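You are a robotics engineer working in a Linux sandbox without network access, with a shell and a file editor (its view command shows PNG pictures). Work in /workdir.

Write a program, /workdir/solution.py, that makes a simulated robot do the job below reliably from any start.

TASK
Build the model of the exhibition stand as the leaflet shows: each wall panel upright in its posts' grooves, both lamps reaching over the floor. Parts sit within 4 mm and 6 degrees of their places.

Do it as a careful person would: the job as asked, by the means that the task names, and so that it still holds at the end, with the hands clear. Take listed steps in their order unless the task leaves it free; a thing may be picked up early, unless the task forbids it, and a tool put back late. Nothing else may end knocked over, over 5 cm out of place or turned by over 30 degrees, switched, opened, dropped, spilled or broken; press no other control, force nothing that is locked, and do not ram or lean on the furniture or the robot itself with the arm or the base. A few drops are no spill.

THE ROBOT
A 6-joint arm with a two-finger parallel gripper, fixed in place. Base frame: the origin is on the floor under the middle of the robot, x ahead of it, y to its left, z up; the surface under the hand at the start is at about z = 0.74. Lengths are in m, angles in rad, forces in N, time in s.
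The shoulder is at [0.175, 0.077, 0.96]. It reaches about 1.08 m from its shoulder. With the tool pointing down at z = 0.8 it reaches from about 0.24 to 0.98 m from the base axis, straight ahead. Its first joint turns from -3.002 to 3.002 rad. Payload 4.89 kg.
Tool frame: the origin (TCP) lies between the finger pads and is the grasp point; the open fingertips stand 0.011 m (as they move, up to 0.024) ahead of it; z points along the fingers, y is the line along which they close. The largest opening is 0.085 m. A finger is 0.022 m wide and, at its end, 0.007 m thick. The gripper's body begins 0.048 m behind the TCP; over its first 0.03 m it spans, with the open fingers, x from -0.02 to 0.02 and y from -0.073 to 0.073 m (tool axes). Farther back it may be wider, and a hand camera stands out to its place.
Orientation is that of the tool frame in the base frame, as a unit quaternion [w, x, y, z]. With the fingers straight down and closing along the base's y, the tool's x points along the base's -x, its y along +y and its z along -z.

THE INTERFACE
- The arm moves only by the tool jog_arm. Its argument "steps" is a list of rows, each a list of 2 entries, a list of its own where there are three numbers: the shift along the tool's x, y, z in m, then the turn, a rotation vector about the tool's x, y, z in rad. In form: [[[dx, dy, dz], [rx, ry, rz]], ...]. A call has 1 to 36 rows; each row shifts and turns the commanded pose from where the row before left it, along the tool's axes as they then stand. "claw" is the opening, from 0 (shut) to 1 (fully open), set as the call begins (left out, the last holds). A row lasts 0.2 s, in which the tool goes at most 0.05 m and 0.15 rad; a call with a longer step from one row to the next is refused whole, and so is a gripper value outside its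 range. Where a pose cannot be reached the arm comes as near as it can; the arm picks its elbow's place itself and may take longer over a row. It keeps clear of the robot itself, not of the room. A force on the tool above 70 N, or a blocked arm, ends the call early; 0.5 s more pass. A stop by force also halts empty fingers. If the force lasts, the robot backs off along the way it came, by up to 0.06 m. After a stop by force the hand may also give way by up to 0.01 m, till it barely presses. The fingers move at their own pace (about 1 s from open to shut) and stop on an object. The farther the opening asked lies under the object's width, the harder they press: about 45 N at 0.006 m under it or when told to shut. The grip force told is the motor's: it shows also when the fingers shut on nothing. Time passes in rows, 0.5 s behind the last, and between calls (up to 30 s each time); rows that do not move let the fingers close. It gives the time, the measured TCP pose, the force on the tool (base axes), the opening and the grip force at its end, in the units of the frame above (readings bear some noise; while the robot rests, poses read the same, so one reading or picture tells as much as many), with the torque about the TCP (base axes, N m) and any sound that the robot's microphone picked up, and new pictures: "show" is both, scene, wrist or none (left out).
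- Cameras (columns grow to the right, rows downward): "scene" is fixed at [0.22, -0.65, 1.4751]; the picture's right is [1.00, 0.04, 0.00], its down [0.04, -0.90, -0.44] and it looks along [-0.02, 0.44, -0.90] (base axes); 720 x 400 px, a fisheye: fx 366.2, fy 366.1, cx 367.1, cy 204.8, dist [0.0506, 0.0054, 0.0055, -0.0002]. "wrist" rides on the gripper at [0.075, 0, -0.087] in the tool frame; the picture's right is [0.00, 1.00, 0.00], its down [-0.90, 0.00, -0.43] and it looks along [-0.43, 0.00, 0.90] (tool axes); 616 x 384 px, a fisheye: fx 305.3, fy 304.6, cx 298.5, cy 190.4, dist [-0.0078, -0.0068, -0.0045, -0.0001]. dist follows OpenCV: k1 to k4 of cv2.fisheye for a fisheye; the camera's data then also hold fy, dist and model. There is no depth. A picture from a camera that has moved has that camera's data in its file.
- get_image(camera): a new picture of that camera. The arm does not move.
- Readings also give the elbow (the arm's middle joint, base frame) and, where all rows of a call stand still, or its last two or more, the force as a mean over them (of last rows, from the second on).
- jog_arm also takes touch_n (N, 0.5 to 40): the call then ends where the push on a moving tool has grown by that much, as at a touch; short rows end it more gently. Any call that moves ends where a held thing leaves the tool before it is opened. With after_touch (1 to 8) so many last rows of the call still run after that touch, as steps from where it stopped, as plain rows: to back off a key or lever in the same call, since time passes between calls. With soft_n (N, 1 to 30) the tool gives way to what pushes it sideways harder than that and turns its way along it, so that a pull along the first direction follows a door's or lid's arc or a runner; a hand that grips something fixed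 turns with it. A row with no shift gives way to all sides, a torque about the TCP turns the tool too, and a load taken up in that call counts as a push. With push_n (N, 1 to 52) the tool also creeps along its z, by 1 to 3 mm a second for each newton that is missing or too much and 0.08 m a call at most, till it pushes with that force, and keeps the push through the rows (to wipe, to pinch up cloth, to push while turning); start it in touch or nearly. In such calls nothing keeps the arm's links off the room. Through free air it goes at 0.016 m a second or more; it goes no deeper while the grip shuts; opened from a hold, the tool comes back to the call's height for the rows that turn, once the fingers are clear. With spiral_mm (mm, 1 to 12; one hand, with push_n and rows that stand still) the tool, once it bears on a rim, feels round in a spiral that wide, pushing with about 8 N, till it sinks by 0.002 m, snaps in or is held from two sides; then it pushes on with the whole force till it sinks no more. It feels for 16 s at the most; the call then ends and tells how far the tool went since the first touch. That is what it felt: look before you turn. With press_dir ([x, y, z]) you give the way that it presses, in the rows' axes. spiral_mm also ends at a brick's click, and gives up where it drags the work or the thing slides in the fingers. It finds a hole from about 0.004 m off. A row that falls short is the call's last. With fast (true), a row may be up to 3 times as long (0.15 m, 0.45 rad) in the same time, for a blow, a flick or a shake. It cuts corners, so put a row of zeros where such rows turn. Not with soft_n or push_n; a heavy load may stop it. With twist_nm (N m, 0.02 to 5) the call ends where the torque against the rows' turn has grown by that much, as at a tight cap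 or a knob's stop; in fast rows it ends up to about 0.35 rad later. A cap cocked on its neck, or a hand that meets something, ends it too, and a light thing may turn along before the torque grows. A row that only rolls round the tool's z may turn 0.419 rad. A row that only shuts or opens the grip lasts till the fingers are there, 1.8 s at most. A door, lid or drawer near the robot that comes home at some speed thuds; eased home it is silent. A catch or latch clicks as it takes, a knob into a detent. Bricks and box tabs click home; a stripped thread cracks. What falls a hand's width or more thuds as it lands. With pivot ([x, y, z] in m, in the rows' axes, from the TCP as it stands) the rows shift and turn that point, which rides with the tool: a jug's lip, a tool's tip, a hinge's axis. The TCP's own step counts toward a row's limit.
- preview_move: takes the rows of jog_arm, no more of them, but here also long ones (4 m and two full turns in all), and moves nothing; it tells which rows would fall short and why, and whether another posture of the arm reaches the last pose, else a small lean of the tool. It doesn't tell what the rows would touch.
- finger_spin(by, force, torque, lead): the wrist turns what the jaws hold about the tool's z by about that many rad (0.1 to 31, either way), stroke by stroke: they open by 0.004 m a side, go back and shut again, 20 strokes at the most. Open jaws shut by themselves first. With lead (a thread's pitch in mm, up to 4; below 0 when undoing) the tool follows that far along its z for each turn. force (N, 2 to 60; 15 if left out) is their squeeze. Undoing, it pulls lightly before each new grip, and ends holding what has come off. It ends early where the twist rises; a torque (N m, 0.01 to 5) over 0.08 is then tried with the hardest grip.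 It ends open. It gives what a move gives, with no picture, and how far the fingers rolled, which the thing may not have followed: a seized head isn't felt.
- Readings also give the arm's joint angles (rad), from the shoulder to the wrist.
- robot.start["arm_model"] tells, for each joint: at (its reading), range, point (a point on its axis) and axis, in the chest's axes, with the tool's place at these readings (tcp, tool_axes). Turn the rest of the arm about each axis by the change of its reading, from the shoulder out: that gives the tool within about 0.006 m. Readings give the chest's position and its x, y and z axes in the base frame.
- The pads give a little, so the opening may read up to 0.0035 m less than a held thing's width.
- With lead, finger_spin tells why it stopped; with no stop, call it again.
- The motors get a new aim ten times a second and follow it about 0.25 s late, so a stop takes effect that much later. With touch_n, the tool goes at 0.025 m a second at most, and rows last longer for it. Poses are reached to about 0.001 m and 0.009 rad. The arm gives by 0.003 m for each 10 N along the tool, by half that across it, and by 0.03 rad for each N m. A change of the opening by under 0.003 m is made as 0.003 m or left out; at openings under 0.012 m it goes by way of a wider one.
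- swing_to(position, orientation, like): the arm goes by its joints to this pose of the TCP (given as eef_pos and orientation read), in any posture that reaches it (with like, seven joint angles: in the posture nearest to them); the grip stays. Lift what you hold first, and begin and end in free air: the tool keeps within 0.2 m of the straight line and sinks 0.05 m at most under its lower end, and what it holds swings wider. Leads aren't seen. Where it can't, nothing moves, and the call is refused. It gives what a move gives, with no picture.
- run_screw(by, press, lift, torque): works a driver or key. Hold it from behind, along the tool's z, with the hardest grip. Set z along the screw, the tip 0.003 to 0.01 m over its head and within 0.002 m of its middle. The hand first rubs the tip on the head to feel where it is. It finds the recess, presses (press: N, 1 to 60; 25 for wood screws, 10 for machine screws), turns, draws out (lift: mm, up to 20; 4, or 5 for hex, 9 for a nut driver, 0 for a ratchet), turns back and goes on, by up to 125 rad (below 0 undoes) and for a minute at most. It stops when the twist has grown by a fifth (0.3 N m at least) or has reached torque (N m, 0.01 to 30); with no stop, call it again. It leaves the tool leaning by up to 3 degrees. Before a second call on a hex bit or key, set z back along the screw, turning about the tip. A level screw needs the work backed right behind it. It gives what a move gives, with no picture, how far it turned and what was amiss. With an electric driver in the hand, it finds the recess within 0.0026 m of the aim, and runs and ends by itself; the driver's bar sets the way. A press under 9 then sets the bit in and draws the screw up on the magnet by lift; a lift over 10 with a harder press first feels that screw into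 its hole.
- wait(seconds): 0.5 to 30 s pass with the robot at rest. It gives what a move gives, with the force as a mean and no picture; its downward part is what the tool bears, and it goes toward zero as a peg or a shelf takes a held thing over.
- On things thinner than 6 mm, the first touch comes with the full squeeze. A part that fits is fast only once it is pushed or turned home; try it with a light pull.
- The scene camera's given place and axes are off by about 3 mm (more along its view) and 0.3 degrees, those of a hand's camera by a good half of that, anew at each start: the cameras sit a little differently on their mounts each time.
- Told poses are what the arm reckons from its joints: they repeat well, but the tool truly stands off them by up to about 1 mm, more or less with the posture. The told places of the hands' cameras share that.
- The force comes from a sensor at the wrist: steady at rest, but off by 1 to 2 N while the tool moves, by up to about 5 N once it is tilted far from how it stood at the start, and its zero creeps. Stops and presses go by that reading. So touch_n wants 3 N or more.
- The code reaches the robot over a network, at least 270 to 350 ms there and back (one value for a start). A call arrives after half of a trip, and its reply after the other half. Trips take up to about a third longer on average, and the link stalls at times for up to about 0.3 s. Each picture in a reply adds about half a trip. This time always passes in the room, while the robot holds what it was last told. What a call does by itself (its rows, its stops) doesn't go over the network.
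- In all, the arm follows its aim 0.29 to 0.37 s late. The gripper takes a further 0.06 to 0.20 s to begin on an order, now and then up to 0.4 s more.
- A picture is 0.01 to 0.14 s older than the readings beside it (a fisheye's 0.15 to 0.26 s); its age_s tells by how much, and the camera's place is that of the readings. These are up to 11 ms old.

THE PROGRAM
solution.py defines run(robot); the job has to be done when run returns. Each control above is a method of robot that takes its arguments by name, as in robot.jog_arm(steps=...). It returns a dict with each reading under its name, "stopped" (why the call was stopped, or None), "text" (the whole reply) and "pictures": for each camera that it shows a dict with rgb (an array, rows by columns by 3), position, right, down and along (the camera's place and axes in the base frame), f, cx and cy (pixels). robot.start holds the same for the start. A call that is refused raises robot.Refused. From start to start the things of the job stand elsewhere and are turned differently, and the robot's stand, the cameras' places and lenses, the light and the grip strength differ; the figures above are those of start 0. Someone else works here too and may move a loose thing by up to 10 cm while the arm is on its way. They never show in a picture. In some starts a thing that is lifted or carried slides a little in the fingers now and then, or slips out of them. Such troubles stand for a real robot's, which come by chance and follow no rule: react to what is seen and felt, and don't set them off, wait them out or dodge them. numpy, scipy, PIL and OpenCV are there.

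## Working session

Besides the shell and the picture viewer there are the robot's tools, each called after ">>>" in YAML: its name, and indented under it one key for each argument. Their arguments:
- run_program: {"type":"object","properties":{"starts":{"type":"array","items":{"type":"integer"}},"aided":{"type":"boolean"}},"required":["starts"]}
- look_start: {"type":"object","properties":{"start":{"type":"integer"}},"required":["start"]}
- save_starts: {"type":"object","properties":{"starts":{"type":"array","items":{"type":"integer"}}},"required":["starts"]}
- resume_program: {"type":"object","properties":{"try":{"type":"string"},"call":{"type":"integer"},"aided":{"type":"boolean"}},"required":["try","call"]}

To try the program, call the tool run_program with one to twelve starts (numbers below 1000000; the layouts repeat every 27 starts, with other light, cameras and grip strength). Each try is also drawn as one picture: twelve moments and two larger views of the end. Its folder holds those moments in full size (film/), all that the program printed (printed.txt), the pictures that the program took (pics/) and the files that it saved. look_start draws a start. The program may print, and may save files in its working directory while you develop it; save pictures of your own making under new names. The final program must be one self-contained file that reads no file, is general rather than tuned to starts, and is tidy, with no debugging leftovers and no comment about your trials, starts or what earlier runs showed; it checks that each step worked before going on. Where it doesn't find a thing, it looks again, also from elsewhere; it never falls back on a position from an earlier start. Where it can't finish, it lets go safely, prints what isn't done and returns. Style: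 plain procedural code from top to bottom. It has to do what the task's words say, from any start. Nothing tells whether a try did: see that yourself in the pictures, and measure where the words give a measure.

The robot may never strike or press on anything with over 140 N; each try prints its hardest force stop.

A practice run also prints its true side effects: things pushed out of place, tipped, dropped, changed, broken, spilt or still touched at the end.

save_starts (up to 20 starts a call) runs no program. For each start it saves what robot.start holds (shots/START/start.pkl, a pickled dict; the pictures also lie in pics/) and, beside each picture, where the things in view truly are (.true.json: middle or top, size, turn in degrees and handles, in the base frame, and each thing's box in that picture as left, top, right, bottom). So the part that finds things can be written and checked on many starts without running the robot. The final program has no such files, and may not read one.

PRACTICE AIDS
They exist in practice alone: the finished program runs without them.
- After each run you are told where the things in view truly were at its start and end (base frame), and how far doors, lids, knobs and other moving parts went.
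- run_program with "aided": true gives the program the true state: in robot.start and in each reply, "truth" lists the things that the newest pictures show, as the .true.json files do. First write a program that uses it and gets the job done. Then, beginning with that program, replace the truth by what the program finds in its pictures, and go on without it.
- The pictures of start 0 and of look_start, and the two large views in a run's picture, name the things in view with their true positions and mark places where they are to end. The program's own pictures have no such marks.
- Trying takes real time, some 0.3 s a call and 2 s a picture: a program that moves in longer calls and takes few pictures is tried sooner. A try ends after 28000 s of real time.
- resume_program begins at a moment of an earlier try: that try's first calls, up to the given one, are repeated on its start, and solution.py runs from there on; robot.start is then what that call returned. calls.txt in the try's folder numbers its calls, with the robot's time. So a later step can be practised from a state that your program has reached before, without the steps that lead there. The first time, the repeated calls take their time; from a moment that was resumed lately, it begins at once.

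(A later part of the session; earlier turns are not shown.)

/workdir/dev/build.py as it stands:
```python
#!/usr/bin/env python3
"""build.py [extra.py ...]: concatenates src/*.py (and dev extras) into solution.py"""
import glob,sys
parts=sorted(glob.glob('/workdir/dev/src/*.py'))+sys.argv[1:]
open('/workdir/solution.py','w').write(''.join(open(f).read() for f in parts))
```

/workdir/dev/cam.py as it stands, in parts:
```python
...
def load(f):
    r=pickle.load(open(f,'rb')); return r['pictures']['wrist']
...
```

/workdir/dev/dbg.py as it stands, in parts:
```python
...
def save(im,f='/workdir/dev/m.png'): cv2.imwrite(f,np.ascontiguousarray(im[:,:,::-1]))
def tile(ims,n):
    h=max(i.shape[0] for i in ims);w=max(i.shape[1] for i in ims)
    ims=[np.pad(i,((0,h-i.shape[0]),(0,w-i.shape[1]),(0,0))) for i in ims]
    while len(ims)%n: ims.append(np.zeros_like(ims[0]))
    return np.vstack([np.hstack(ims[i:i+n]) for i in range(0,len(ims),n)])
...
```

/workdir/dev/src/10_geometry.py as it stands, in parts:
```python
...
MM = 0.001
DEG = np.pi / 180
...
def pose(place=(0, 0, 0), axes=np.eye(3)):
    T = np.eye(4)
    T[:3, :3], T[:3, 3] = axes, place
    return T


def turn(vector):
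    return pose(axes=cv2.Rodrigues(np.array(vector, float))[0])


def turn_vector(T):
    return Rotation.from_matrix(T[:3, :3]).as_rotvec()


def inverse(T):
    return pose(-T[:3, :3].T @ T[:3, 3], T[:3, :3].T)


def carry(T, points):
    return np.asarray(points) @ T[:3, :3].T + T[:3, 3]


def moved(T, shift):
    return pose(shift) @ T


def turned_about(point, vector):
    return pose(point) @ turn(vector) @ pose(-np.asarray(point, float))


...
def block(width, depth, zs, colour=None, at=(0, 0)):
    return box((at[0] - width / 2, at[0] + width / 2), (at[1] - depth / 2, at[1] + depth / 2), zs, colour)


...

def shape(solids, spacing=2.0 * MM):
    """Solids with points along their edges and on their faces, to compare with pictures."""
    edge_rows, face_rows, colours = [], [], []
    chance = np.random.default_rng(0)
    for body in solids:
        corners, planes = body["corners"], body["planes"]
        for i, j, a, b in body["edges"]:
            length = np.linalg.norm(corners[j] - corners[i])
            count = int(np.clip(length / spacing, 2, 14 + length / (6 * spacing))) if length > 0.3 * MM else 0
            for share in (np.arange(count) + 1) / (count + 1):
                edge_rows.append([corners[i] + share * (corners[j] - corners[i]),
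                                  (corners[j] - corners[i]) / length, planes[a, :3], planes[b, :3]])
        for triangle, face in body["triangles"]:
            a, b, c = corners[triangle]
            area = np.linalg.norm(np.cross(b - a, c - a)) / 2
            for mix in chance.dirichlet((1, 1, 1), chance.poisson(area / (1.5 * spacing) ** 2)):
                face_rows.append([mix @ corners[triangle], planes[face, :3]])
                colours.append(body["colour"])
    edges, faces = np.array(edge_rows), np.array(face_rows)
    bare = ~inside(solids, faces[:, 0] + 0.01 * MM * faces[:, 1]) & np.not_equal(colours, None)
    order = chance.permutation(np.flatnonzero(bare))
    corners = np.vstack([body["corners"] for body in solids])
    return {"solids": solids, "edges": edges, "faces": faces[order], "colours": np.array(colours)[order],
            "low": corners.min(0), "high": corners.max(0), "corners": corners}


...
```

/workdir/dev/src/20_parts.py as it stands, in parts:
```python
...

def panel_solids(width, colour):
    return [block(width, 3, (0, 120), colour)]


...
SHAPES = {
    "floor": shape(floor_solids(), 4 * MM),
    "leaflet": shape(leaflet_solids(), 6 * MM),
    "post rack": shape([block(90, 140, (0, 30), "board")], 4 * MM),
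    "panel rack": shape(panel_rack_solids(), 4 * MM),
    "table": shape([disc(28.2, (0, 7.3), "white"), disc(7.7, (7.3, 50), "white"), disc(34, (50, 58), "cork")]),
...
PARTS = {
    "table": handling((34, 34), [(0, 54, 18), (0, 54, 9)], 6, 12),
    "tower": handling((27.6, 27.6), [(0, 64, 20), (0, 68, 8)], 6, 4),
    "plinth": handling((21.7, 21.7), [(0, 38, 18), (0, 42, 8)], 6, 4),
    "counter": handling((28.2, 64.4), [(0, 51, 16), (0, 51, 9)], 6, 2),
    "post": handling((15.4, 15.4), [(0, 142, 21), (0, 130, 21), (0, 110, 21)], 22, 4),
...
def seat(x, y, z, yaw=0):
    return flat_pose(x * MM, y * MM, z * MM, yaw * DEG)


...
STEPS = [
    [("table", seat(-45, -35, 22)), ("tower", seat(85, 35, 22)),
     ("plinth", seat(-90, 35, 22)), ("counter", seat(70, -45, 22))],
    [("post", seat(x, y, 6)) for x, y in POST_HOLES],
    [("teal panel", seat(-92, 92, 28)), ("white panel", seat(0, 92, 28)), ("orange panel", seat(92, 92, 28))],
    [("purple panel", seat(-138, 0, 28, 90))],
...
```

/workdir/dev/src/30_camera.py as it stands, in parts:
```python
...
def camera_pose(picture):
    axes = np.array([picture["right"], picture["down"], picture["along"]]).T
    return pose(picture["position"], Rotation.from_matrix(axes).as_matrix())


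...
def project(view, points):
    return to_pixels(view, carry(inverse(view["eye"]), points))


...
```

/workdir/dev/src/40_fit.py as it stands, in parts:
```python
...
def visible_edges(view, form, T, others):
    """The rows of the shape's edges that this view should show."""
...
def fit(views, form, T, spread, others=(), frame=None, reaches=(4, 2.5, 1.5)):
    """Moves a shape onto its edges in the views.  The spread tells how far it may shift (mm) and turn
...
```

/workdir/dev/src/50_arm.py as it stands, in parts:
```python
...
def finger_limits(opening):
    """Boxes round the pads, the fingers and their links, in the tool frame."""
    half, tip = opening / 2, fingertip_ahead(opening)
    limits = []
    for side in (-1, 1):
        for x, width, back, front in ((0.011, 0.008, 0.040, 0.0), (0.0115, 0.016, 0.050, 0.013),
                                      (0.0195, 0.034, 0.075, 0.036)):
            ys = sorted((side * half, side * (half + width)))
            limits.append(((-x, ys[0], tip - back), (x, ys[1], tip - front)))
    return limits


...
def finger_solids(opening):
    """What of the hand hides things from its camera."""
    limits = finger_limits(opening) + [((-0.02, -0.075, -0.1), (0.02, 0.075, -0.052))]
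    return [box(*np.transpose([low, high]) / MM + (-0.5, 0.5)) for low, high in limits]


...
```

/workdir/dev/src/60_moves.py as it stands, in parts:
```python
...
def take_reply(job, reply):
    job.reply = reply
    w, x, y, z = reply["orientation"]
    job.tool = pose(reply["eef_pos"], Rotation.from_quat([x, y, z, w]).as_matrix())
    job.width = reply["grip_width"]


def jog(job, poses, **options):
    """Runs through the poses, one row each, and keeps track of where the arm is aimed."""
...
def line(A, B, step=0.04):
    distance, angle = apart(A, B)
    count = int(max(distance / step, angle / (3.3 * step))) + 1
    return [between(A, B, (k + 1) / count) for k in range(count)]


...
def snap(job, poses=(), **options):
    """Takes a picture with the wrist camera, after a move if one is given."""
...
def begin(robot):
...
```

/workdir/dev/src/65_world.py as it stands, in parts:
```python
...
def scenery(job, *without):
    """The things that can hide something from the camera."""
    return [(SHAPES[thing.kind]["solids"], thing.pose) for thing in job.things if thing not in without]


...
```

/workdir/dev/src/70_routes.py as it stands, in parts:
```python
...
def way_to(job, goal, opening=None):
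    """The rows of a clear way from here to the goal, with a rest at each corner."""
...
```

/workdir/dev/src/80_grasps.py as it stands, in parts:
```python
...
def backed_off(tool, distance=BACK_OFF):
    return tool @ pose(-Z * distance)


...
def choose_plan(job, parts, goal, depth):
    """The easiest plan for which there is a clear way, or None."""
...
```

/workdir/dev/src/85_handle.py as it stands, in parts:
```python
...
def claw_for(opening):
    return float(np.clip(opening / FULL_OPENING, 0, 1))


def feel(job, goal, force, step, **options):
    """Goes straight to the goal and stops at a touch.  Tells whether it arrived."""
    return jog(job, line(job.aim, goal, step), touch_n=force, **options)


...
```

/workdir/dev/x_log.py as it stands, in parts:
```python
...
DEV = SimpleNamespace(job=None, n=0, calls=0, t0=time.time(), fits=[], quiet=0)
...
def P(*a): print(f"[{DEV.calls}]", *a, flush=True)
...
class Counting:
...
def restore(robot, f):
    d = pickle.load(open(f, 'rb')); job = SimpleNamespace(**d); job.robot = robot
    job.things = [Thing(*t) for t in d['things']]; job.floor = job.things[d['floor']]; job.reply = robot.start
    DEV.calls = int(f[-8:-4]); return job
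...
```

```bash
cd /workdir; grep -v "STOPPED stopped in row.*force on the tool changed" runs/015_start1/printed.txt | cut -c1-170 | head -150
```

```text
[2]   best floor 0.75 [504.7 551.8 738.5] yaw -45.4 tilt [-0.1  0.1]
[10]   best floor 0.61 [505.9 553.5 739.1] yaw -45.4 tilt [-0.2  0.1]
[18]   calibrate 15 [503.5 555.6 739.6] yaw -45.4 tilt [ 0. -0.] [ 1.65  0.13 -0.14] [0.01 0.17 0.06]
[18]   best leaflet 0.6 [541.5 713.2 740.6] yaw -46.8 tilt [ 0.1 -0. ]
[18]   best post rack 0.58 [720.6 431.8 738.9] yaw -45.0 tilt [0. 0.]
[18]   best panel rack 0.14 [261.9 784.3 739.6] yaw -135.1 tilt [ 0. -0.]
[18]   best beam 0.52 [372.6 463.1 739. ] yaw -50.5 tilt [0. 0.]
[18]   best counter 0.62 [587.7 319.6 739.6] yaw -140.4 tilt [-0. -0.]
[18]   best tower 0.59 [581.1 241.2 738.4] yaw -143.5 tilt [-0.1 -0. ]
[18]   best table 0.54 [807.8 201.8 739.4] yaw 82.8 tilt [-0.1 -0. ]
[18]   best plinth 0.52 [770.2 335.1 738.3] yaw -177.3 tilt [-0. -0.]
[18]   best lamp 0.48 [879.6 464.6 739.2] yaw -38.2 tilt [-0. -0.]
[18]   best lamp 0.48 [879.6 464.6 739.2] yaw -38.2 tilt [-0. -0.]
[26]   best panel rack 0.23 [253.5 792.8 739.9] yaw -135.0 tilt [ 0.3 -0.3]
[26] ===== plinth 103 s
[27]   plan (0.1, '[ 0.    0.   43.87] [127.28 127.28  -0.  ]', 0.04)
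[28]   judge plinth 0.59 [ 0.46 -0.71  0.71] [-0.07  0.33  1.56]
[32]   took 22.1 [-0.   -0.63  0.32] [ 0.07 -0.    0.  ]
[35]   hold 0.65 [1.4  0.41 0.07] [-0.03  0.11  0.02]
[35]   seat 0.96 [ 0.2  -0.   -0.16] [-0.03 -0.01 -0.03]
[43]   steer 7 [-0.21 -0.4  -0.69] [-0.51  0.03  0.04]
[44]   POKE plinth False [-0.14 -0.33  4.61] [-0.51  0.03  0.04] [-1.0, 0.0, -0.6]
[46]   hold 0.59 [ 0.05  0.04 -0.06] [ 0.03 -0.04  0.  ]
[46]   seat 0.91 [-0.06  0.07  0.02] [-0.04 -0.    0.01]
[47]   steer 0 [-0.17  0.19 -0.31] [0.02 0.19 0.02]
[48]   POKE plinth True [-0.24 -0.16 -0.61] [0.02 0.19 0.02] [-0.9, -0.7, 3.8]
[50]   seat 0.98 [-0.04  0.14 -0.15] [0.02 0.04 0.02]
[50]   judge plinth 0.41 [-0.05  0.35  0.28] [0.62 0.19 0.56]
[50] ===== tower 136 s
[51]   plan (0.3, '[-0.    0.   67.51] [  0. 180.   0.]', 0.046)
[53]   judge tower 0.49 [0.12 0.2  0.74] [-0.06  0.23  0.14]
[57]   took 27.9 [0.32 0.   0.77] [ 0.   -0.11  0.  ]
[61]   hold 0.67 [1.07 0.55 0.8 ] [-0.01  0.13  0.02]
[61]   seat 0.88 [0.4  0.19 0.09] [ 0.02 -0.03  0.05]
[74]   steer 12 [-0.55 -0.79 -0.14] [ 0.16  0.46 -0.05]
[75]   POKE tower True [-0.07 -0.77 -1.44] [ 0.12  0.36 -0.05] [-0.4, 0.7, -0.2]
[77]   seat 0.9 [-0.29 -0.27 -0.04] [ 0.03 -0.02 -0.03]
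[77]   judge tower 0.54 [ 0.51 -0.1   0.45] [ 0.03 -0.57  0.06]
[77] ===== table 172 s
[78]   plan (0.1, '[-0.    0.   58.95] [  0. 180.   0.]', 0.052)
[79]   judge table 0.59 [0.58 0.24 0.08] [ 0.2  -0.07  0.24]
[83]   took 33.2 [0.31 0.   0.62] [0.   0.06 0.  ]
[86]   hold 0.75 [1.16 0.41 0.78] [ 0.05 -0.31 -0.  ]
[86]   seat 0.94 [0.3  0.36 0.13] [ 0.01 -0.04 -0.01]
[92]   steer 5 [ 0.03  0.07 -0.75] [0.06 0.37 0.13]
[93]   POKE table False [-0.18 -0.29  3.75] [0.06 0.37 0.13] [-0.4, 0.4, -1.4]
[95]   hold 0.72 [0.01 0.06 0.02] [ 0.04 -0.02  0.  ]
[95]   seat 0.95 [ 0.08 -0.21  0.07] [ 0.01 -0.05 -0.01]
[97]   steer 1 [0.02 0.25 0.28] [0.24 0.01 0.13]
[98]   POKE table False [-0.11 -0.17  3.78] [0.24 0.01 0.13] [-0.1, 0.4, 0.2]
[100]   hold 0.73 [-0.01  0.02 -0.01] [0.06 0.05 0.  ]
[100]   seat 0.95 [-0.38 -0.04  0.19] [ 0.03 -0.01  0.01]
[105]   steer 4 [0.28 0.31 0.26] [0.16 0.02 0.12]
[106]   POKE table True [ 0.28 -0.11 -0.94] [0.16 0.02 0.12] [-0.9, 0.5, 2.3]
[108]   seat 0.85 [0.05 0.15 0.18] [ 0.01 -0.05  0.01]
[108]   judge table 0.58 [ 0.66  0.26 -0.7 ] [-0.06 -0.12 -0.61]
[108] ===== counter 210 s
[109]   plan (0.2, '[ 0.   -0.   58.47] [-180.    0.    0.]', 0.046)
[110]   judge counter 0.69 [ 0.23 -0.15 -0.07] [-0.03  0.01 -0.06]
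[114]   took 27.5 [-0.55  0.   -0.12] [0.  0.2 0. ]
[117]   hold 0.86 [0.11 0.48 0.73] [ 0.11  0.42 -0.06]
[117]   seat 0.87 [-0.37 -0.07  0.18] [-0.01  0.04 -0.07]
[121]   steer 3 [ 0.17  0.12 -0.31] [ 0.1   0.1  -0.19]
[122]   POKE counter True [ 0.07 -0.34 -0.91] [ 0.14 -0.01  0.07] [-1.0, 0.3, 0.0]
[124]   seat 0.97 [0.26 0.12 0.14] [0.02 0.03 0.02]
[124]   judge counter 0.55 [-0.17  0.08 -0.59] [0.03 0.08 0.24]
[124] ===== post 232 s
[125]   plan (1.8, '[ -0.   -0.  145.1] [-127.28  127.28    0.  ]', 0.033)
[126]   judge post 0.31 [ 0.42 -0.41  0.05] [-0.19 -0.23 -0.3 ]
[130]   took 16.0 [0.   0.12 0.54] [-0.15  0.    0.  ]
[133]   hold 0.77 [0.57 0.62 0.59] [ 0.06 -0.06 -0.02]
[133]   seat 0.91 [-0.19 -0.15 -0.13] [ 0.01 -0.01  0.1 ]
[139]   steer 5 [ 0.4  -0.13 -0.34] [-0.41  0.07 -0.14]
[142]   POKE post True [ 0.33 -0.48 -1.14] [-0.41  0.07 -0.14] [-2.0, 0.3, 2.8]
[144]   seat 0.9 [ 0.08 -0.34 -0.31] [ 0.05 -0.02  0.05]
[144]   judge post 0.28 [ 0.02 -0.15 -0.11] [-0.2   0.02 -0.76]
[144] ===== post 262 s
[145]   plan (0.0, '[ -0.   -0.  145.1] [-127.28  127.28    0.  ]', 0.033)
[146]   judge post 0.34 [-0.02  0.14  0.06] [ 0.08 -0.04 -0.19]
[150]   took 16.0 [0.   0.86 0.76] [ 0.07 -0.    0.  ]
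[153]   hold 0.8 [ 1.03  0.64 -0.13] [ 0.26  0.1  -0.  ]
[153]   seat 0.88 [ 0.08 -0.12 -0.14] [ 0.03 -0.   -0.08]
[158]   steer 4 [-0.36 -0.33  0.22] [ 0.16  0.27 -0.13]
[161]   POKE post True [ 0.07 -0.64 -0.58] [ 0.18  0.01 -0.17] [0.1, -0.4, 3.0]
[163]   seat 0.91 [-0.09  0.38 -0.21] [ 0.03 -0.   -0.03]
[163]   judge post 0.3 [-0.06 -0.42  0.45] [-0.03 -0.05 -0.14]
[163] ===== post 294 s
[164]   plan (1.8, '[ -0.   -0.  145.1] [-127.28  127.28    0.  ]', 0.033)
[165]   judge post 0.32 [-0.09 -0.81  0.24] [-0.24  0.   -0.33]
[169]   took 16.0 [0.   0.83 0.48] [ 0.09 -0.    0.  ]
[172]   hold 0.8 [0.94 0.59 0.2 ] [ 0.29 -0.23 -0.02]
[172]   seat 0.77 [ 0.25 -0.54  0.5 ] [-0.08 -0.04 -0.1 ]
[181]   steer 8 [ 0.1  -0.16 -0.13] [-0.28 -0.1   0.13]
[182]   POKE post False [ 0.34 -0.36 19.68] [-0.43 -0.16  0.13] [-0.6, 0.4, -0.7]
[184]   hold 0.78 [ 0.18  0.02 -0.19] [ 0.04  0.07 -0.02]
[184]   seat 0.9 [ 0.31 -0.5   0.9 ] [-0.14 -0.04 -0.23]
[196]   steer 11 [-0.25 -0.16 -0.23] [ 0.69 -0.16 -0.24]
[199]   POKE post True [ 0.24  0.06 -1.13] [ 0.69 -0.16 -0.24] [-0.7, 1.2, 3.1]
[201]   seat 0.76 [-0.49  0.58  0.38] [-0.06 -0.01  0.25]
[201]   judge post 0.33 [-0.29 -0.5  -0.  ] [-0.09  0.07  0.48]
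[201] ===== post 347 s
[202]   plan (0.1, '[ -0.    0.  145.1] [  0. 180.   0.]', 0.033)
[203]   judge post 0.51 [0.51 1.1  0.04] [ 0.45 -0.08  0.19]
[207]   took 16.0 [0.09 0.   1.31] [0.   0.09 0.  ]
[210]   hold 0.83 [ 0.87  0.59 -0.24] [0.21 0.12 0.02]
[210]   seat 0.86 [ 0.24 -0.05 -0.02] [0.02 0.   0.08]
[212]   steer 1 [-0.16  0.11 -0.65] [-0.27  0.11 -0.16]
[215]   POKE post True [-0.21 -0.34 -0.45] [-0.42  0.05 -0.16] [-0.4, 0.2, 5.5]
[217]   seat 0.87 [0.02 0.04 0.16] [ 0.01  0.02 -0.03]
[217]   judge post 0.31 [-0.21  0.18  0.58] [ 0.05 -0.07 -0.03]
[217] ===== post 378 s
[218]   plan (0.1, '[ -0.   -0.  145.1] [-127.28  127.28    0.  ]', 0.033)
[219]   judge post 0.33 [ 0.09 -0.4  -0.09] [-0.15 -0.11 -0.13]
[223]   took 16.0 [0.   0.44 0.95] [ 0.2 -0.   0. ]
[226]   hold 0.72 [0.79 0.56 0.07] [ 0.45 -0.08  0.02]
[226]   seat 0.88 [ 0.18 -0.12  0.04] [0.05 0.02 0.04]
[229]   steer 2 [ 0.01 -0.28 -0.37] [ 0.04 -0.63  0.34]
[232]   POKE post True [ 0.65 -0.63 -0.77] [ 0.04 -0.64  0.23] [0.3, 0.2, 4.5]
[234]   seat 0.89 [-0.29  0.2   0.02] [ 0.01  0.   -0.02]
[234]   judge post 0.3 [ 0.64 -0.12 -0.06] [-0.02 -0.25 -0.11]
[234] ===== post 410 s
[235]   plan (0.1, '[ -0.    0.  145.1] [  0. 180.   0.]', 0.033)
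[236]   judge post 0.32 [-0.05  1.06  0.35] [ 0.43 -0.   -0.03]
[240]   took 16.0 [0.41 0.   0.83] [0.   0.22 0.  ]
[243]   hold 0.7 [ 0.41  0.55 -0.2 ] [0.14 0.02 0.01]
[243]   seat 0.85 [-0.25 -0.24  0.74] [-0.03  0.    0.02]
[247]   steer 3 [ 0.17 -0.18 -0.43] [-0.13 -0.13 -0.02]
[250]   POKE post True [ 0.03 -0.46 -0.93] [-0.13 -0.13 -0.02] [-1.0, 0.7, 4.3]
[252]   seat 0.83 [-0.18 -0.06  0.41] [-0.01 -0.02 -0.03]
[252]   judge post 0.48 [-0.14 -0.52 -0.35] [-0.26  0.09 -0.3 ]
[252] ===== teal panel 445 s
[253]   plan (0.3, '[  0.    -0.   106.07] [-180.    0.    0.]', 0.021)
[254]   judge teal panel 0.25 [-1.43 -0.49  0.2 ] [-0.7   0.02  0.74]
[257]   best teal panel 0.38 [291.4 816.6 743.2] yaw 135.1 tilt [0. 0.]
[257]   TROUBLE in build_in the teal panel had moved
[257] ===== teal panel 456 s
[258]   plan (0.7, '[  0.    -0.   106.07] [-180.    0.    0.]', 0.021)
[259]   judge teal panel 0.24 [-0.16 -0.29  0.01] [0.11 0.07 0.21]
[262]   best teal panel 0.41 [291.6 816.6 743.1] yaw 135.1 tilt [0. 0.]
[262]   TROUBLE in build_in the teal panel had moved
[262] ===== teal panel 467 s
[263]   plan (0.7, '[  0.    -0.   106.07] [-180.    0.    0.]', 0.021)
[264]   judge teal panel 0.26 [ 0.04 -0.39  0.14] [ 0.02  0.01 -0.18]
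[268]   took 2.7 [-0.06  0.    0.64] [0.   0.06 0.  ]
[271]   hold 0.81 [2.09 0.5  1.27] [-0.1   0.79  0.05]
[271]   seat 0.93 [-0.31  0.07  0.09] [ 0.01 -0.01 -0.03]
[272]   steer 0 [-0.19  0.2  -0.12] [-0.17  0.01 -0.05]
[275]   POKE teal panel False [ -0.68   0.94 122.86] [ 0.21  0.29 -0.05] [-1.2, 1.1, -0.5]
[277]   hold 0.42 [ 2.11 -0.1   0.6 ] [0.06 1.26 0.05]
[277]   seat 0.94 [0.35 0.27 0.16] [ 0.02 -0.01 -0.08]
```

```bash
cd /workdir/dev; cat >> dbg.py <<'E'
def rv(run,n):
    f=glob.glob(f'/workdir/runs/{run}*/v/{n:04d}.pkl')[0]; v=pickle.load(open(f,'rb')); v['rgb']=cv2.imdecode(v['png'],1); return v
def items(v,held_first=True):
    it=[(k,v['tool']@v['hold']) for k,T,h in v['things'] if h]+[(k,T) for k,T,h in v['things'] if not h]
    return it
def overall(v,z=2,it=None,crop=None,gam=0.8,step=1):
    it=items(v) if it is None else it
    im=cv2.resize(v['rgb'],None,fx=z,fy=z,interpolation=cv2.INTER_CUBIC); im=(255*(im/255)**gam).astype(np.uint8)
    for i,(k,T) in enumerate(it):
        e=visible_edges(v,SHAPES[k],T,[(SHAPES[a]['solids'],U) for a,U in it if U is not T])
        for q in ((project(v,carry(T,e[::step,0]))+0.5)*z-0.5): cv2.circle(im,(int(round(q[0])),int(round(q[1]))),1 if z>2 else 0,(255,0,0) if i==0 else (0,0,255),-1)
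    if crop: im=im[crop[1]*z:crop[3]*z,crop[0]*z:crop[2]*z]
    return im
def tw(T): return f"{(T[:3,3]*1000).round(2)} {(turn_vector(T)/DEG).round(2)}"
E
python3 - <<'E'
from dbg import *
save(tile([overall(rv('015',n),3,crop=(200,0,400,384)) for n in (264,271,277)],3))
E
```

```text
(no output)
```

View /workdir/dev/m.png

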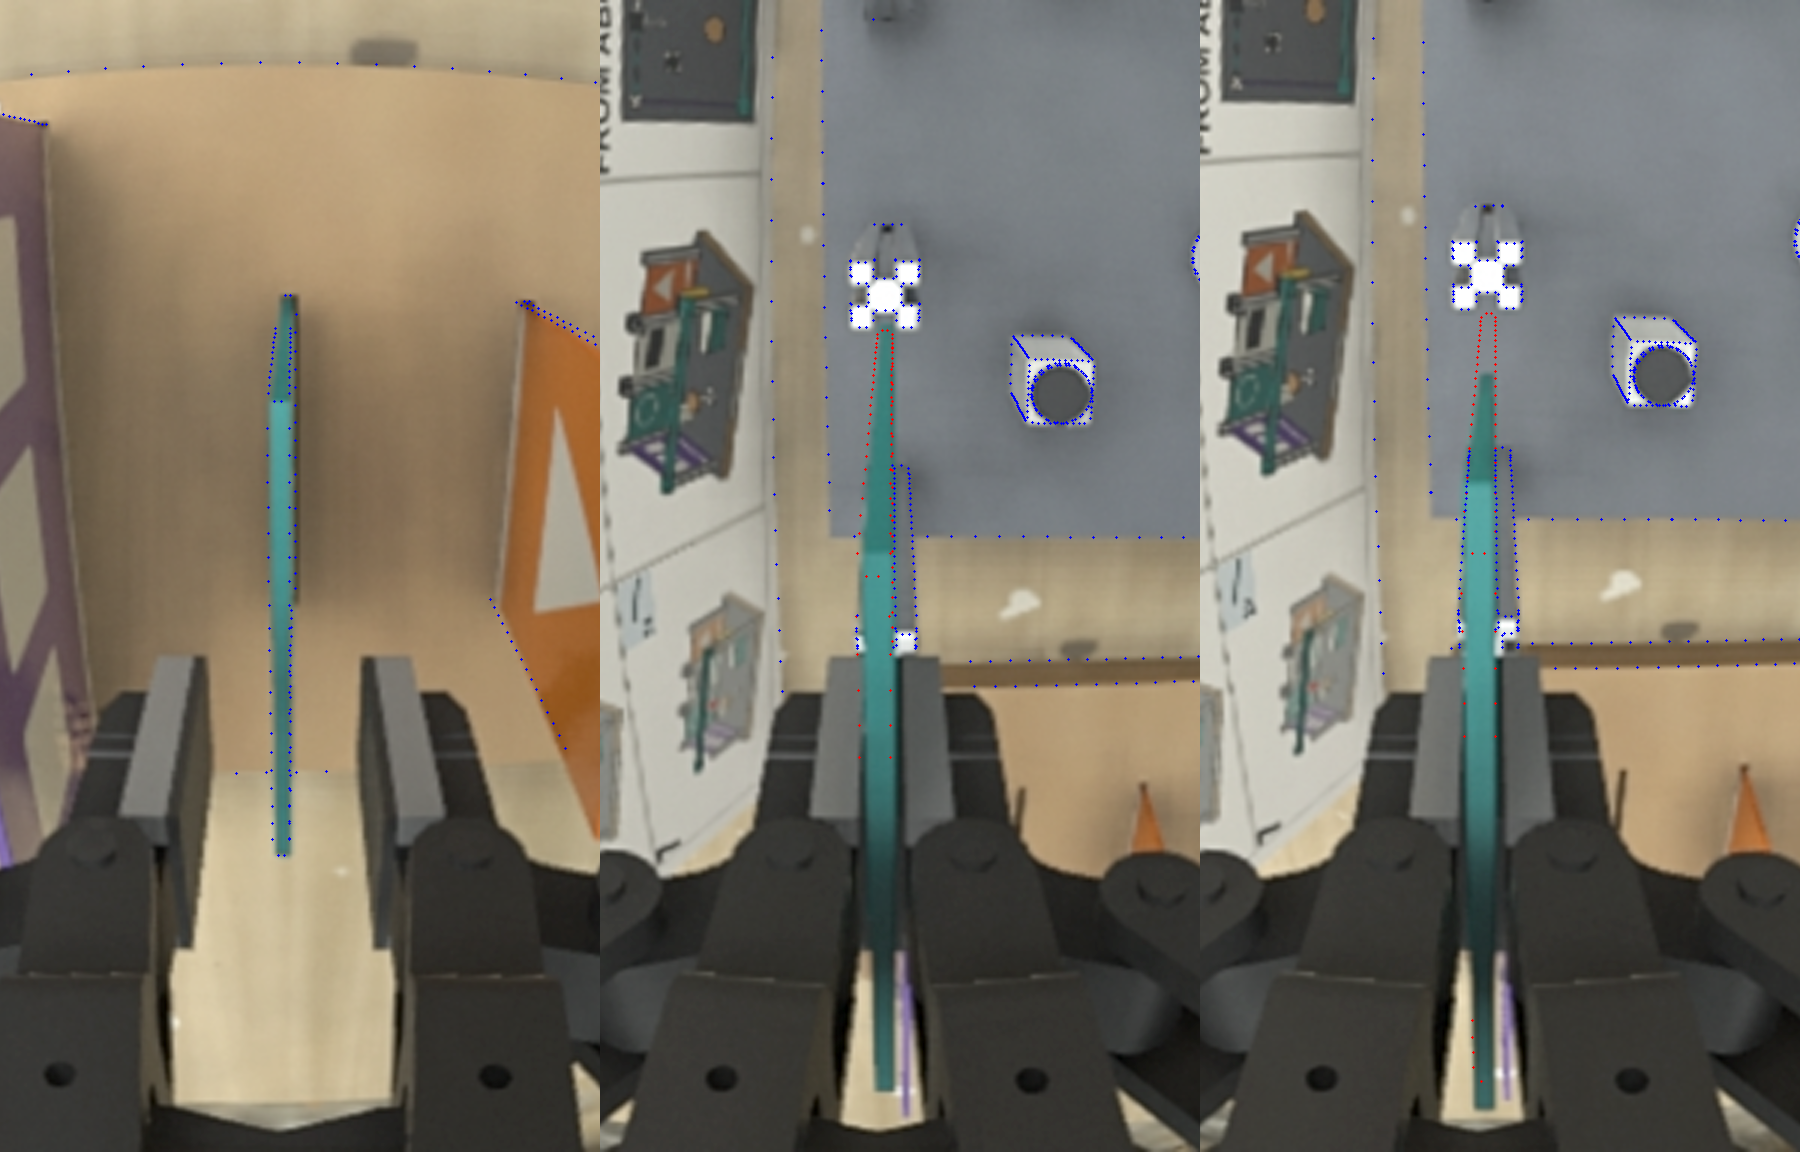

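```bash
cd /workdir/dev; python3 - <<'E'
p='src/10_geometry.py'; s=open(p).read()
s=s.replace("def shape(solids, spacing=2.0 * MM):","def shape(solids, spacing=2.0 * MM, least=2):").replace("np.clip(length / spacing, 2, 14","np.clip(length / spacing, least, 14")
open(p,'w').write(s)
p='src/20_parts.py'; s=open(p).read()
s=s.replace('''def panel_solids(width, colour):
    return [block(width, 3, (0, 120), colour)]''','''def panel_shape(width, colour):
    return shape([block(width, 3, (0, 120), colour)], least=6)''')
import re
s=re.sub(r'shape\(panel_solids\((.*?)\)\)',r'panel_shape(\1)',s)
open(p,'w').write(s)
p='src/50_arm.py'; s=open(p).read()
s=s.replace('''        for x, width, back, front in ((0.011, 0.008, 0.040, 0.0), (0.0115, 0.016, 0.050, 0.013),
                                      (0.0195, 0.034, 0.075, 0.036)):
            ys = sorted((side * half, side * (half + width)))''','''        for x, inner, outer, back, front in ((0.011, 0, 0.008, 0.040, 0), (0.0115, 0.002, 0.016, 0.050, 0.013),
                                             (0.0195, 0.003, 0.034, 0.075, 0.036)):
            ys = sorted((side * (half + inner), side * (half + outer)))''')
s=s.replace("(0.02, 0.075, -0.052))]","(0.02, 0.075, -0.056))]")
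open(p,'w').write(s)
E
cat > t18.py <<'E'
from dbg import *
import time
ims=[]
H0=rv('015',271)['hold']
for n in (271,277,289,301,307):
    v=rv('015',n); f=SHAPES['teal panel']; R=[]; t=time.time()
    down=v['tool'][:3,:3].T@-Z
    for slide in (0,-4,4,9,15):
        for piv in (0,3,-3,6,-6,10,-10,15,-15):
            H=pose(down*slide*MM)@turned_about(Z*0.012,Y*piv*DEG)@H0
            T,a,c=fit([v],f,v['tool']@H,(2,0.6,2,0.2,2,0.2),frame=v['tool'],reaches=(8,4,2.5,1.5))
            R.append((a,c,slide,piv,T))
    R.sort(key=lambda r:-r[0]*r[1]**.5); print(n,round(time.time()-t,1))
    for a,c,s,p,T in R[:4]: print('   ',round(a,2),c,s,p,tw(inverse(v['tool'])@T@inverse(H0)))
    ims.append(overall(v,3,[('teal panel',R[0][4])],crop=(250,80,350,384)))
save(tile(ims,5))
E
python3 t18.py
```

```text
271 0.2
    0.88 105 4 3 [0.78 0.43 4.85] [-0.1   1.28  0.09]
    0.88 105 9 0 [0.71 0.43 5.01] [-0.1   1.29  0.08]
    0.87 104 9 3 [0.69 0.43 5.07] [-0.11  1.31  0.08]
    0.84 103 0 3 [-0.64  0.45  0.16] [-0.1   2.58  0.04]
277 0.2
    0.79 68 0 -6 [ 3.33  0.39 -0.16] [ 0.06 -7.36  0.03]
    0.85 53 4 -10 [ 5.03  0.47 -0.72] [-0.02 -8.24  0.02]
    0.74 67 0 -3 [1.91 0.39 0.33] [ 0.05 -6.62  0.03]
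    0.73 69 -4 -3 [-0.02  0.43 -2.62] [ 0.01 -5.17 -0.09]
289 0.2
    0.85 45 4 -15 [4.15 0.42 2.22] [  0.02 -17.69  -0.07]
    0.76 52 9 -10 [3.49 0.29 9.43] [  0.11 -12.27  -0.04]
    0.76 52 9 -15 [3.74 0.3  8.63] [  0.11 -12.3   -0.05]
    0.81 46 0 -15 [4.83 0.43 0.11] [  0.03 -17.68  -0.11]
301 0.2
    0.79 45 0 -15 [2.41 0.44 0.13] [  0.01 -13.99   0.01]
    0.78 43 -4 -10 [ 1.85  0.46 -0.89] [  0.01 -10.91   0.08]
    0.71 47 9 -15 [4.83 0.3  7.72] [  0.08 -16.44   0.01]
    0.73 43 0 -10 [ 1.27  0.42 -0.65] [  0.02 -10.63   0.03]
307 0.2
    0.73 46 0 -10 [ 3.05  0.42 -1.71] [  0.01 -10.08   0.08]
    0.73 46 -4 -10 [ 3.07  0.42 -1.74] [  0.01 -10.08   0.09]
    0.65 51 0 -6 [ 0.32  0.34 -1.63] [ 0.14 -6.98  0.03]
    0.61 51 -4 -6 [-0.08  0.35 -3.69] [ 0.11 -6.48 -0.02]
```

View /workdir/dev/m.png

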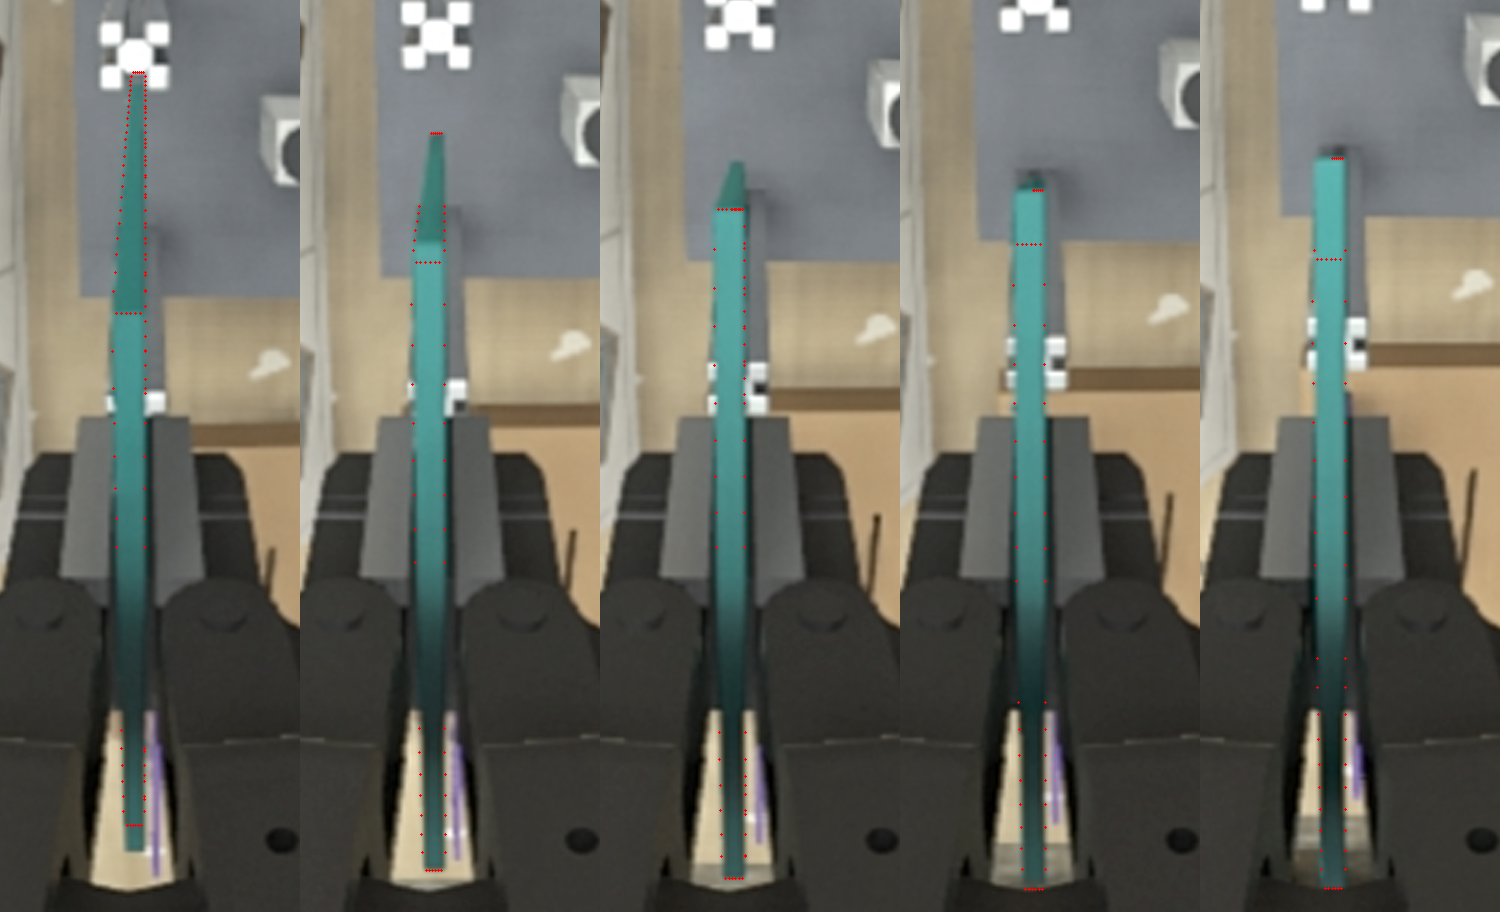

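```bash
cd /workdir/dev; cat > t19.py <<'E'
from dbg import *
from scipy.optimize import least_squares
H0=rv('015',271)['hold']
C=np.array([[41.5,0,0],[41.5,0,120],[-41.5,0,120]])*MM
if (H0[:3,:3]@X)[0]<0: C[:,0]*=-1
for n,rows in ((271,(108,183.0,363.3)),(277,(124,160.3,370)),(289,(133.5,149.3,372.7))):
    v=rv('015',n)
    def H(p): return pose((p[0]*MM,0,p[1]*MM))@turn(Y*p[2]*DEG)@H0
    print(n,project(v,carry(v['tool']@H0,C))[:,1])
    r=least_squares(lambda p:project(v,carry(v['tool']@H(p),C))[:,1]-rows,[0,0,0.]); print(r.x)
    c=int(round(project(v,carry(v['tool']@H0,C))[0,0])); 
    if n==271: print(v['rgb'][100:116,294:297].mean(1).astype(int).tolist())
v=rv('015',264); T=[T for k,T,h in v['things'] if k=='teal panel'][0]
print(project(v,carry(T,C)), v['rgb'][129:139,293].tolist(), v['rgb'][280:289,293].tolist(), v['rgb'][95:103,296].tolist())
E
python3 t19.py; tail -n 5 ../runs/015_start1/calls.txt | cut -c1-200; sed -n '252,254p' ../runs/015_start1/calls.txt | cut -c1-200
```

```text
271 [109.5792 191.5808 365.704 ]
[ 1.9504  0.4082 -0.5778]
[[254, 255, 254], [254, 254, 255], [254, 255, 255], [253, 255, 255], [154, 159, 161], [97, 103, 106], [95, 104, 108], [86, 107, 109], [65, 101, 100], [52, 101, 98], [48, 103, 99], [49, 104, 100], [48, 105, 100], [49, 106, 101], [48, 106, 101], [47, 106, 101]]
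277 [109.5792 191.5808 365.704 ]
[ 5.2298 -1.0786 -8.2655]
289 [109.5792 191.5808 365.704 ]
[  6.8701  -1.4218 -12.6293]
[[294.8426  95.473 ]
 [292.2086 133.3628]
 [293.2928 284.6954]] [[40, 103, 96], [40, 103, 96], [38, 103, 96], [36, 104, 97], [44, 118, 112], [64, 144, 140], [66, 151, 147], [67, 153, 148], [66, 152, 147], [66, 152, 147]] [[50, 103, 97], [50, 102, 97], [51, 102, 96], [53, 98, 89], [76, 105, 90], [135, 144, 119], [175, 168, 134], [189, 174, 135], [190, 172, 133]] [[155, 127, 92], [154, 128, 94], [143, 124, 95], [95, 89, 68], [59, 70, 57], [45, 68, 60], [43, 73, 67], [41, 75, 69]]
309 768.4 s jog_arm
310 771.3 s jog_arm
311 773.4 s jog_arm
312 776.0 s jog_arm
313 777.7 s jog_arm
252 631.8 s jog_arm
253 632.5 s preview_move
254 638.7 s jog_arm
```

```bash
cd /workdir/dev; cat > t20.py <<'E'
from dbg import *
for s in range(0,8):
    st=pickle.load(open(f'/workdir/shots/{s}/start.pkl','rb')); j=begin(SimpleNamespace(start=st)); print(s,tw(j.mount), st['eef_pos'], np.array(st['arm_model']['tcp'])+st['chest position'])
st=pickle.load(open('/workdir/shots/0/start.pkl','rb')); j=begin(SimpleNamespace(start=st))
for f in sorted(glob.glob('/workdir/runs/010*/*.pkl'))[:14]:
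    r=pickle.load(open(f,'rb'))
    if isinstance(r,dict) and 'wrist' in r.get('pictures',{}):
        take_reply(j,r); print(f[-14:],tw(inverse(j.tool)@camera_pose(r['pictures']['wrist'])@inverse(j.told_mount)))
c=pickle.load(open('/workdir/runs/015_start1/c/0252.pkl','rb')); print(tw(c['told_mount']),tw(c['mount']),c['level'])
E
python3 t20.py; ls ../runs/015_start1/pics | head -4; cat ../runs/015_start1/pics/$(ls ../runs/015_start1/pics | grep json | sed -n 5p)
```

```text
0 [ 74.2   -0.11 -86.68] [-19.91 -20.05  88.3 ] [0.396, -0.2611, 0.999] [ 0.396  -0.2612  0.999 ]
1 [ 76.26   0.25 -86.34] [-19.97 -19.99  88.37] [0.56, 0.1395, 1.0167] [0.5597 0.1397 1.0165]
2 [ 74.5   -0.69 -86.92] [-19.95 -20.03  88.43] [0.3934, 0.2703, 1.0047] [0.3937 0.2704 1.0048]
3 [ 75.74   0.62 -86.77] [-20.05 -19.94  88.38] [0.083, 0.4896, 1.0128] [0.0829 0.4898 1.0129]
4 [ 75.99   0.4  -86.52] [-20.   -20.    88.44] [0.5601, 0.0079, 1.0519] [0.56   0.008  1.0518]
5 [ 75.86  -0.17 -86.64] [-20.11 -20.02  88.35] [0.0831, 0.6004, 1.0515] [0.0833 0.6006 1.0514]
6 [ 75.4   -0.23 -86.72] [-19.89 -19.88  88.47] [0.1213, 0.4274, 0.9978] [0.1215 0.4276 0.9977]
7 [ 74.95  -0.44 -86.93] [-20.05 -19.92  88.29] [0.5425, 0.0075, 1.0819] [0.5427 0.0072 1.0819]
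000_scene.json
000_scene.png
000_wrist.json
000_wrist.png
{"position": [0.3498, 0.3615, 1.2367], "right": [-0.7765, 0.6301, 0.0017], "down": [0.5698, 0.7009, 0.4292], "along": [0.2692, 0.3343, -0.9032], "f": 305.3, "cx": 298.5, "cy": 190.4, "fy": 304.6, "dist": [-0.0078, -0.0068, -0.0045, -0.0001], "model": "fisheye", "age_s": 0.232}Traceback (most recent call last):
  File "/workdir/dev/t20.py", line 8, in <module>
    take_reply(j,r); print(f[-14:],tw(inverse(j.tool)@camera_pose(r['pictures']['wrist'])@inverse(j.told_mount)))
    ~~~~~~~~~~^^^^^
  File "/workdir/dev/src/60_moves.py", line 11, in take_reply
    w, x, y, z = reply["orientation"]
                 ~~~~~^^^^^^^^^^^^^^^
KeyError: 'orientation'
```

```bash
cd /workdir/dev; cat > t20.py <<'E'
from dbg import *
st=pickle.load(open('/workdir/shots/0/start.pkl','rb')); j=begin(SimpleNamespace(start=st))
c=pickle.load(open('/workdir/runs/015_start1/c/0252.pkl','rb')); print(tw(c['told_mount']),tw(c['mount']),c['level'])
# joint refit of pre-grasp and hover views with free z
for pre,hov in ((28,35),(53,61),(79,86),(110,117),(126,133),(146,153),(165,172),(203,210)):
    a,b=rv('015',pre),rv('015',hov); i=[k for k,t in enumerate(b['things']) if t[2]][0]; k,T,_=a['things'][i]; f=SHAPES[k]
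    oth=[(SHAPES[q]['solids'],U) for n,(q,U,_) in enumerate(a['things']) if n!=i]
    T1=fit([a],f,T,(3,3,1,.7,.7,6),oth,T,(10,6,3,1.5))[0]
    T2=fit([a],f,T1,(5,5,10,.1,.1,3),oth,T1,(3,2,1.5,1.5))[0]
    H1=fit([b],f,b['tool']@b['hold'],(5,2,10,.2,.2,.2),(),b['tool'],(8,4,2,1.5,1.5))[0]
    fr=a['tool']
    print(k,'pre z',round((T2[2,3]-.74)*1e3,2),'shift',(inverse(fr)[:3,:3]@(T2[:3,3]-T1[:3,3])*1e3).round(2),'hold',tw(inverse(b['tool'])@H1@inverse(b['hold'])))
E
python3 t20.py
```

```text
[ 76.26   0.25 -86.34] [-19.97 -19.99  88.37] [ 76.2    1.9  -86.52] [-20.11 -19.85  88.4 ] 0.7396198302293173
plinth pre z -0.74 shift [ 0.1   0.   -0.21] hold [1.48 0.38 0.  ] [-0.02  0.03  0.  ]
tower pre z -0.68 shift [ 0.06  0.   -0.16] hold [1.11 0.56 0.75] [0.01 0.1  0.02]
table pre z -0.49 shift [ 0.01  0.01 -0.04] hold [0.97 0.43 0.93] [ 0.07 -0.13 -0.  ]
counter pre z -0.49 shift [-0. -0.  0.] hold [0.01 0.52 0.95] [ 0.11  0.21 -0.04]
post pre z 3.05 shift [ 0.08  0.   -0.11] hold [0.23 0.66 0.97] [ 0.08  0.03 -0.03]
post pre z 3.02 shift [ 0.02  0.05 -0.06] hold [ 1.52  0.64 -0.64] [ 0.25 -0.03 -0.01]
post pre z 3.61 shift [ 0.26  0.01 -0.43] hold [0.59 0.61 0.58] [ 0.3  -0.1  -0.03]
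post pre z 3.01 shift [-0.01  0.04  0.01] hold [ 1.34  0.59 -0.73] [ 0.21 -0.01  0.01]
```

```bash
cd /workdir/dev; cat > x_e1.py <<'E'

def run(robot):
    robot = Counting(robot)
    job = restore(robot, '/workdir/runs/015_start1/c/0252.pkl'); DEV.job = job
    kind, place = STEPS[2][0]
    part = [t for t in job.things if t.kind == kind][0]
    plan = choose_plan(job, [part], job.floor.pose @ place, PARTS[kind].depth); grasp = plan.grasp
    def tr(tag):
        t = [t for t in job.reply['truth'] if t['name'] == 'teal wall panel']
        P(tag, job.reply['eef_pos'], (job.tool[:3,3]*1e3).round(2), job.reply['contact_force'], job.reply['ft_torque'], job.width, t and (t[0]['centre'], t[0]['tilt']))
    view = snap(job, way_to(job, backed_off(part.pose @ grasp.taking), grasp.opening), claw=claw_for(grasp.opening)); tr('pre')
    T, a, _ = fit([view], SHAPES[kind], part.pose, (2, 2, 1, 3, 0.3, 2), scenery(job, part), part.pose, (10, 6, 3, 1.5)); part.pose = T
    target = part.pose @ grasp.taking
    feel(job, target, 5, 4*MM); snap(job); tr('at')
    jog(job, [job.aim], claw=0); tr('shut'); 
    job.held, job.grasp, job.hold = part, grasp, inverse(job.tool) @ part.pose
    snap(job); tr('shut')
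    snap(job, line(job.aim, moved(job.aim, Z*0.03), 0.008)); tr('lift')
    goal = job.floor.pose @ seat(-20, 10, 28) @ plan.spin
    snap(job, way_to(job, moved(goal, Z*0.15) @ inverse(job.hold))); tr('carried')
    goal = job.floor.pose @ seat(-100, -50, 28, 90)
    tilted = moved(turned_about(goal[:3,3], goal[:3,1]*8*DEG) @ goal, Z*0.009)
    snap(job, way_to(job, tilted @ inverse(job.hold))); tr('tilted')
    for k in range(11):
        jog(job, [moved(job.aim, -Z*MM)] * 3); P(k, (job.tool[2,3]*1e3).round(1), job.reply['contact_force'], job.reply['ft_torque'])
    snap(job); tr('pressed')
    snap(job, line(job.aim, moved(job.aim, Z*0.03), 0.008)); tr('lift')
E
python3 build.py x_log.py x_e1.py
```

```text
(no output)
```

>>> resume_program:
  try: "015_start1"
  call: 252
  aided: true

```text
start 1: the program crashed; ended at 657 s after 8 calls; force stops 0; side effects: sm teal is still touched; picture: runs/016_start1/film.png
truly, at the start (base frame, m): model floor middle [0.504, 0.555, 0.754], turned -45.0 degrees; grooved post middle [0.668, 0.414, 0.821], turned -45.0 degrees; grooved post middle [0.704, 0.378, 0.821], turned -45.0 degrees; grooved post middle [0.704, 0.449, 0.821], turned -45.0 degrees; grooved post middle [0.739, 0.414, 0.821], turned -45.0 degrees; grooved post middle [0.739, 0.484, 0.821], turned -45.0 degrees; grooved post middle [0.774, 0.449, 0.821], turned -45.0 degrees; white wall panel middle [0.206, 0.73, 0.804], turned -45.0 degrees; orange wall panel middle [0.249, 0.772, 0.804], turned -45.0 degrees; teal wall panel middle [0.291, 0.815, 0.804], turned -45.0 degrees; purple wall panel middle [0.331, 0.854, 0.804], turned -45.0 degrees; model counter middle [0.588, 0.319, 0.766], turned 40.0 degrees; model plinth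 middle [0.77, 0.335, 0.765], turned 94.0 degrees; model tower middle [0.582, 0.241, 0.778], turned -53.0 degrees; model table middle [0.808, 0.202, 0.769], turned 108.0 degrees; fascia beam middle [0.373, 0.462, 0.751], turned -51.0 degrees
truly, at the end (base frame, m): model floor middle [0.504, 0.555, 0.754], turned -45.0 degrees; grooved post middle [0.602, 0.587, 0.823], turned 45.0 degrees; grooved post middle [0.536, 0.392, 0.823], turned 45.0 degrees; grooved post middle [0.667, 0.522, 0.823], turned -45.0 degrees; grooved post middle [0.342, 0.589, 0.823], turned -45.0 degrees; grooved post middle [0.473, 0.718, 0.823], turned -45.0 degrees; grooved post middle [0.537, 0.653, 0.823], turned -45.0 degrees; white wall panel middle [0.206, 0.73, 0.804], turned -45.0 degrees; orange wall panel middle [0.249, 0.772, 0.804], turned -45.0 degrees; teal wall panel middle [0.497, 0.576, 0.979], turned -45.0 degrees; purple wall panel middle [0.331, 0.854, 0.804], turned -45.0 degrees; model counter middle [0.521, 0.474, 0.788], turned -45.0 degrees; model plinth middle [0.466, 0.644, 0.787], turned 45.0 degrees; model tower middle [0.589, 0.519, 0.8], turned 135.0 degrees; model table middle [0.448, 0.563, 0.791], turned 70.0 degrees; fascia beam middle [0.373, 0.462, 0.751], turned -51.0 degrees
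[253]   plan (0.3, '[  0.    -0.   106.07] [-180.    0.    0.]', 0.021)
[254] pre [0.2909, 0.8158, 0.8973] [289.48 817.16 897.56] [-0.3, 1.2, -0.1] [-0.17, -0.03, 0.02] 0.0212 ([0.291, 0.815, 0.804], 2)
[256] at [0.2897, 0.8169, 0.8476] [288.13 818.22 848.23] [-0.1, 0.9, -0.3] [-0.13, -0.01, 0.02] 0.0212 ([0.291, 0.815, 0.804], 2)
[257] shut [0.2898, 0.8171, 0.8475] [289.8 817.1 847.5] [0.6, 1.1, -0.7] [-0.08, -0.02, 0.0] 0.0027 ([0.291, 0.814, 0.804], 2)
[258] shut [0.2898, 0.8171, 0.8475] [288.29 818.38 848.23] [0.4, 1.4, -0.6] [-0.09, -0.06, -0.01] 0.0027 ([0.291, 0.814, 0.804], 2)
[259] lift [0.2899, 0.8171, 0.8779] [288.23 818.5  878.12] [-1.1, 1.4, -1.2] [-0.21, -0.15, 0.01] 0.0027 ([0.291, 0.814, 0.834], 2)
[260] carried [0.4949, 0.5787, 1.0233] [ 493.34  579.96 1023.54] [-0.8, 1.1, -0.8] [-0.15, -0.11, 0.01] 0.0027 ([0.497, 0.576, 0.979], 0)
[260]   TROUBLE in way_to there is no clear way
Traceback (most recent call last):
  File "solution.py", line 1412, in run
    snap(job, way_to(job, tilted @ inverse(job.hold))); tr('tilted')
              ~~~~~~^^^^^^^^^^^^^^^^^^^^^^^^^^^^^^^^^
  File "solution.py", line 1355, in g
    try: r = f(*a, **k)
             ~^^^^^^^^^
  File "solution.py", line 928, in way_to
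    raise Trouble("there is no clear way")
<run_path>.Trouble: there is no clear way
```

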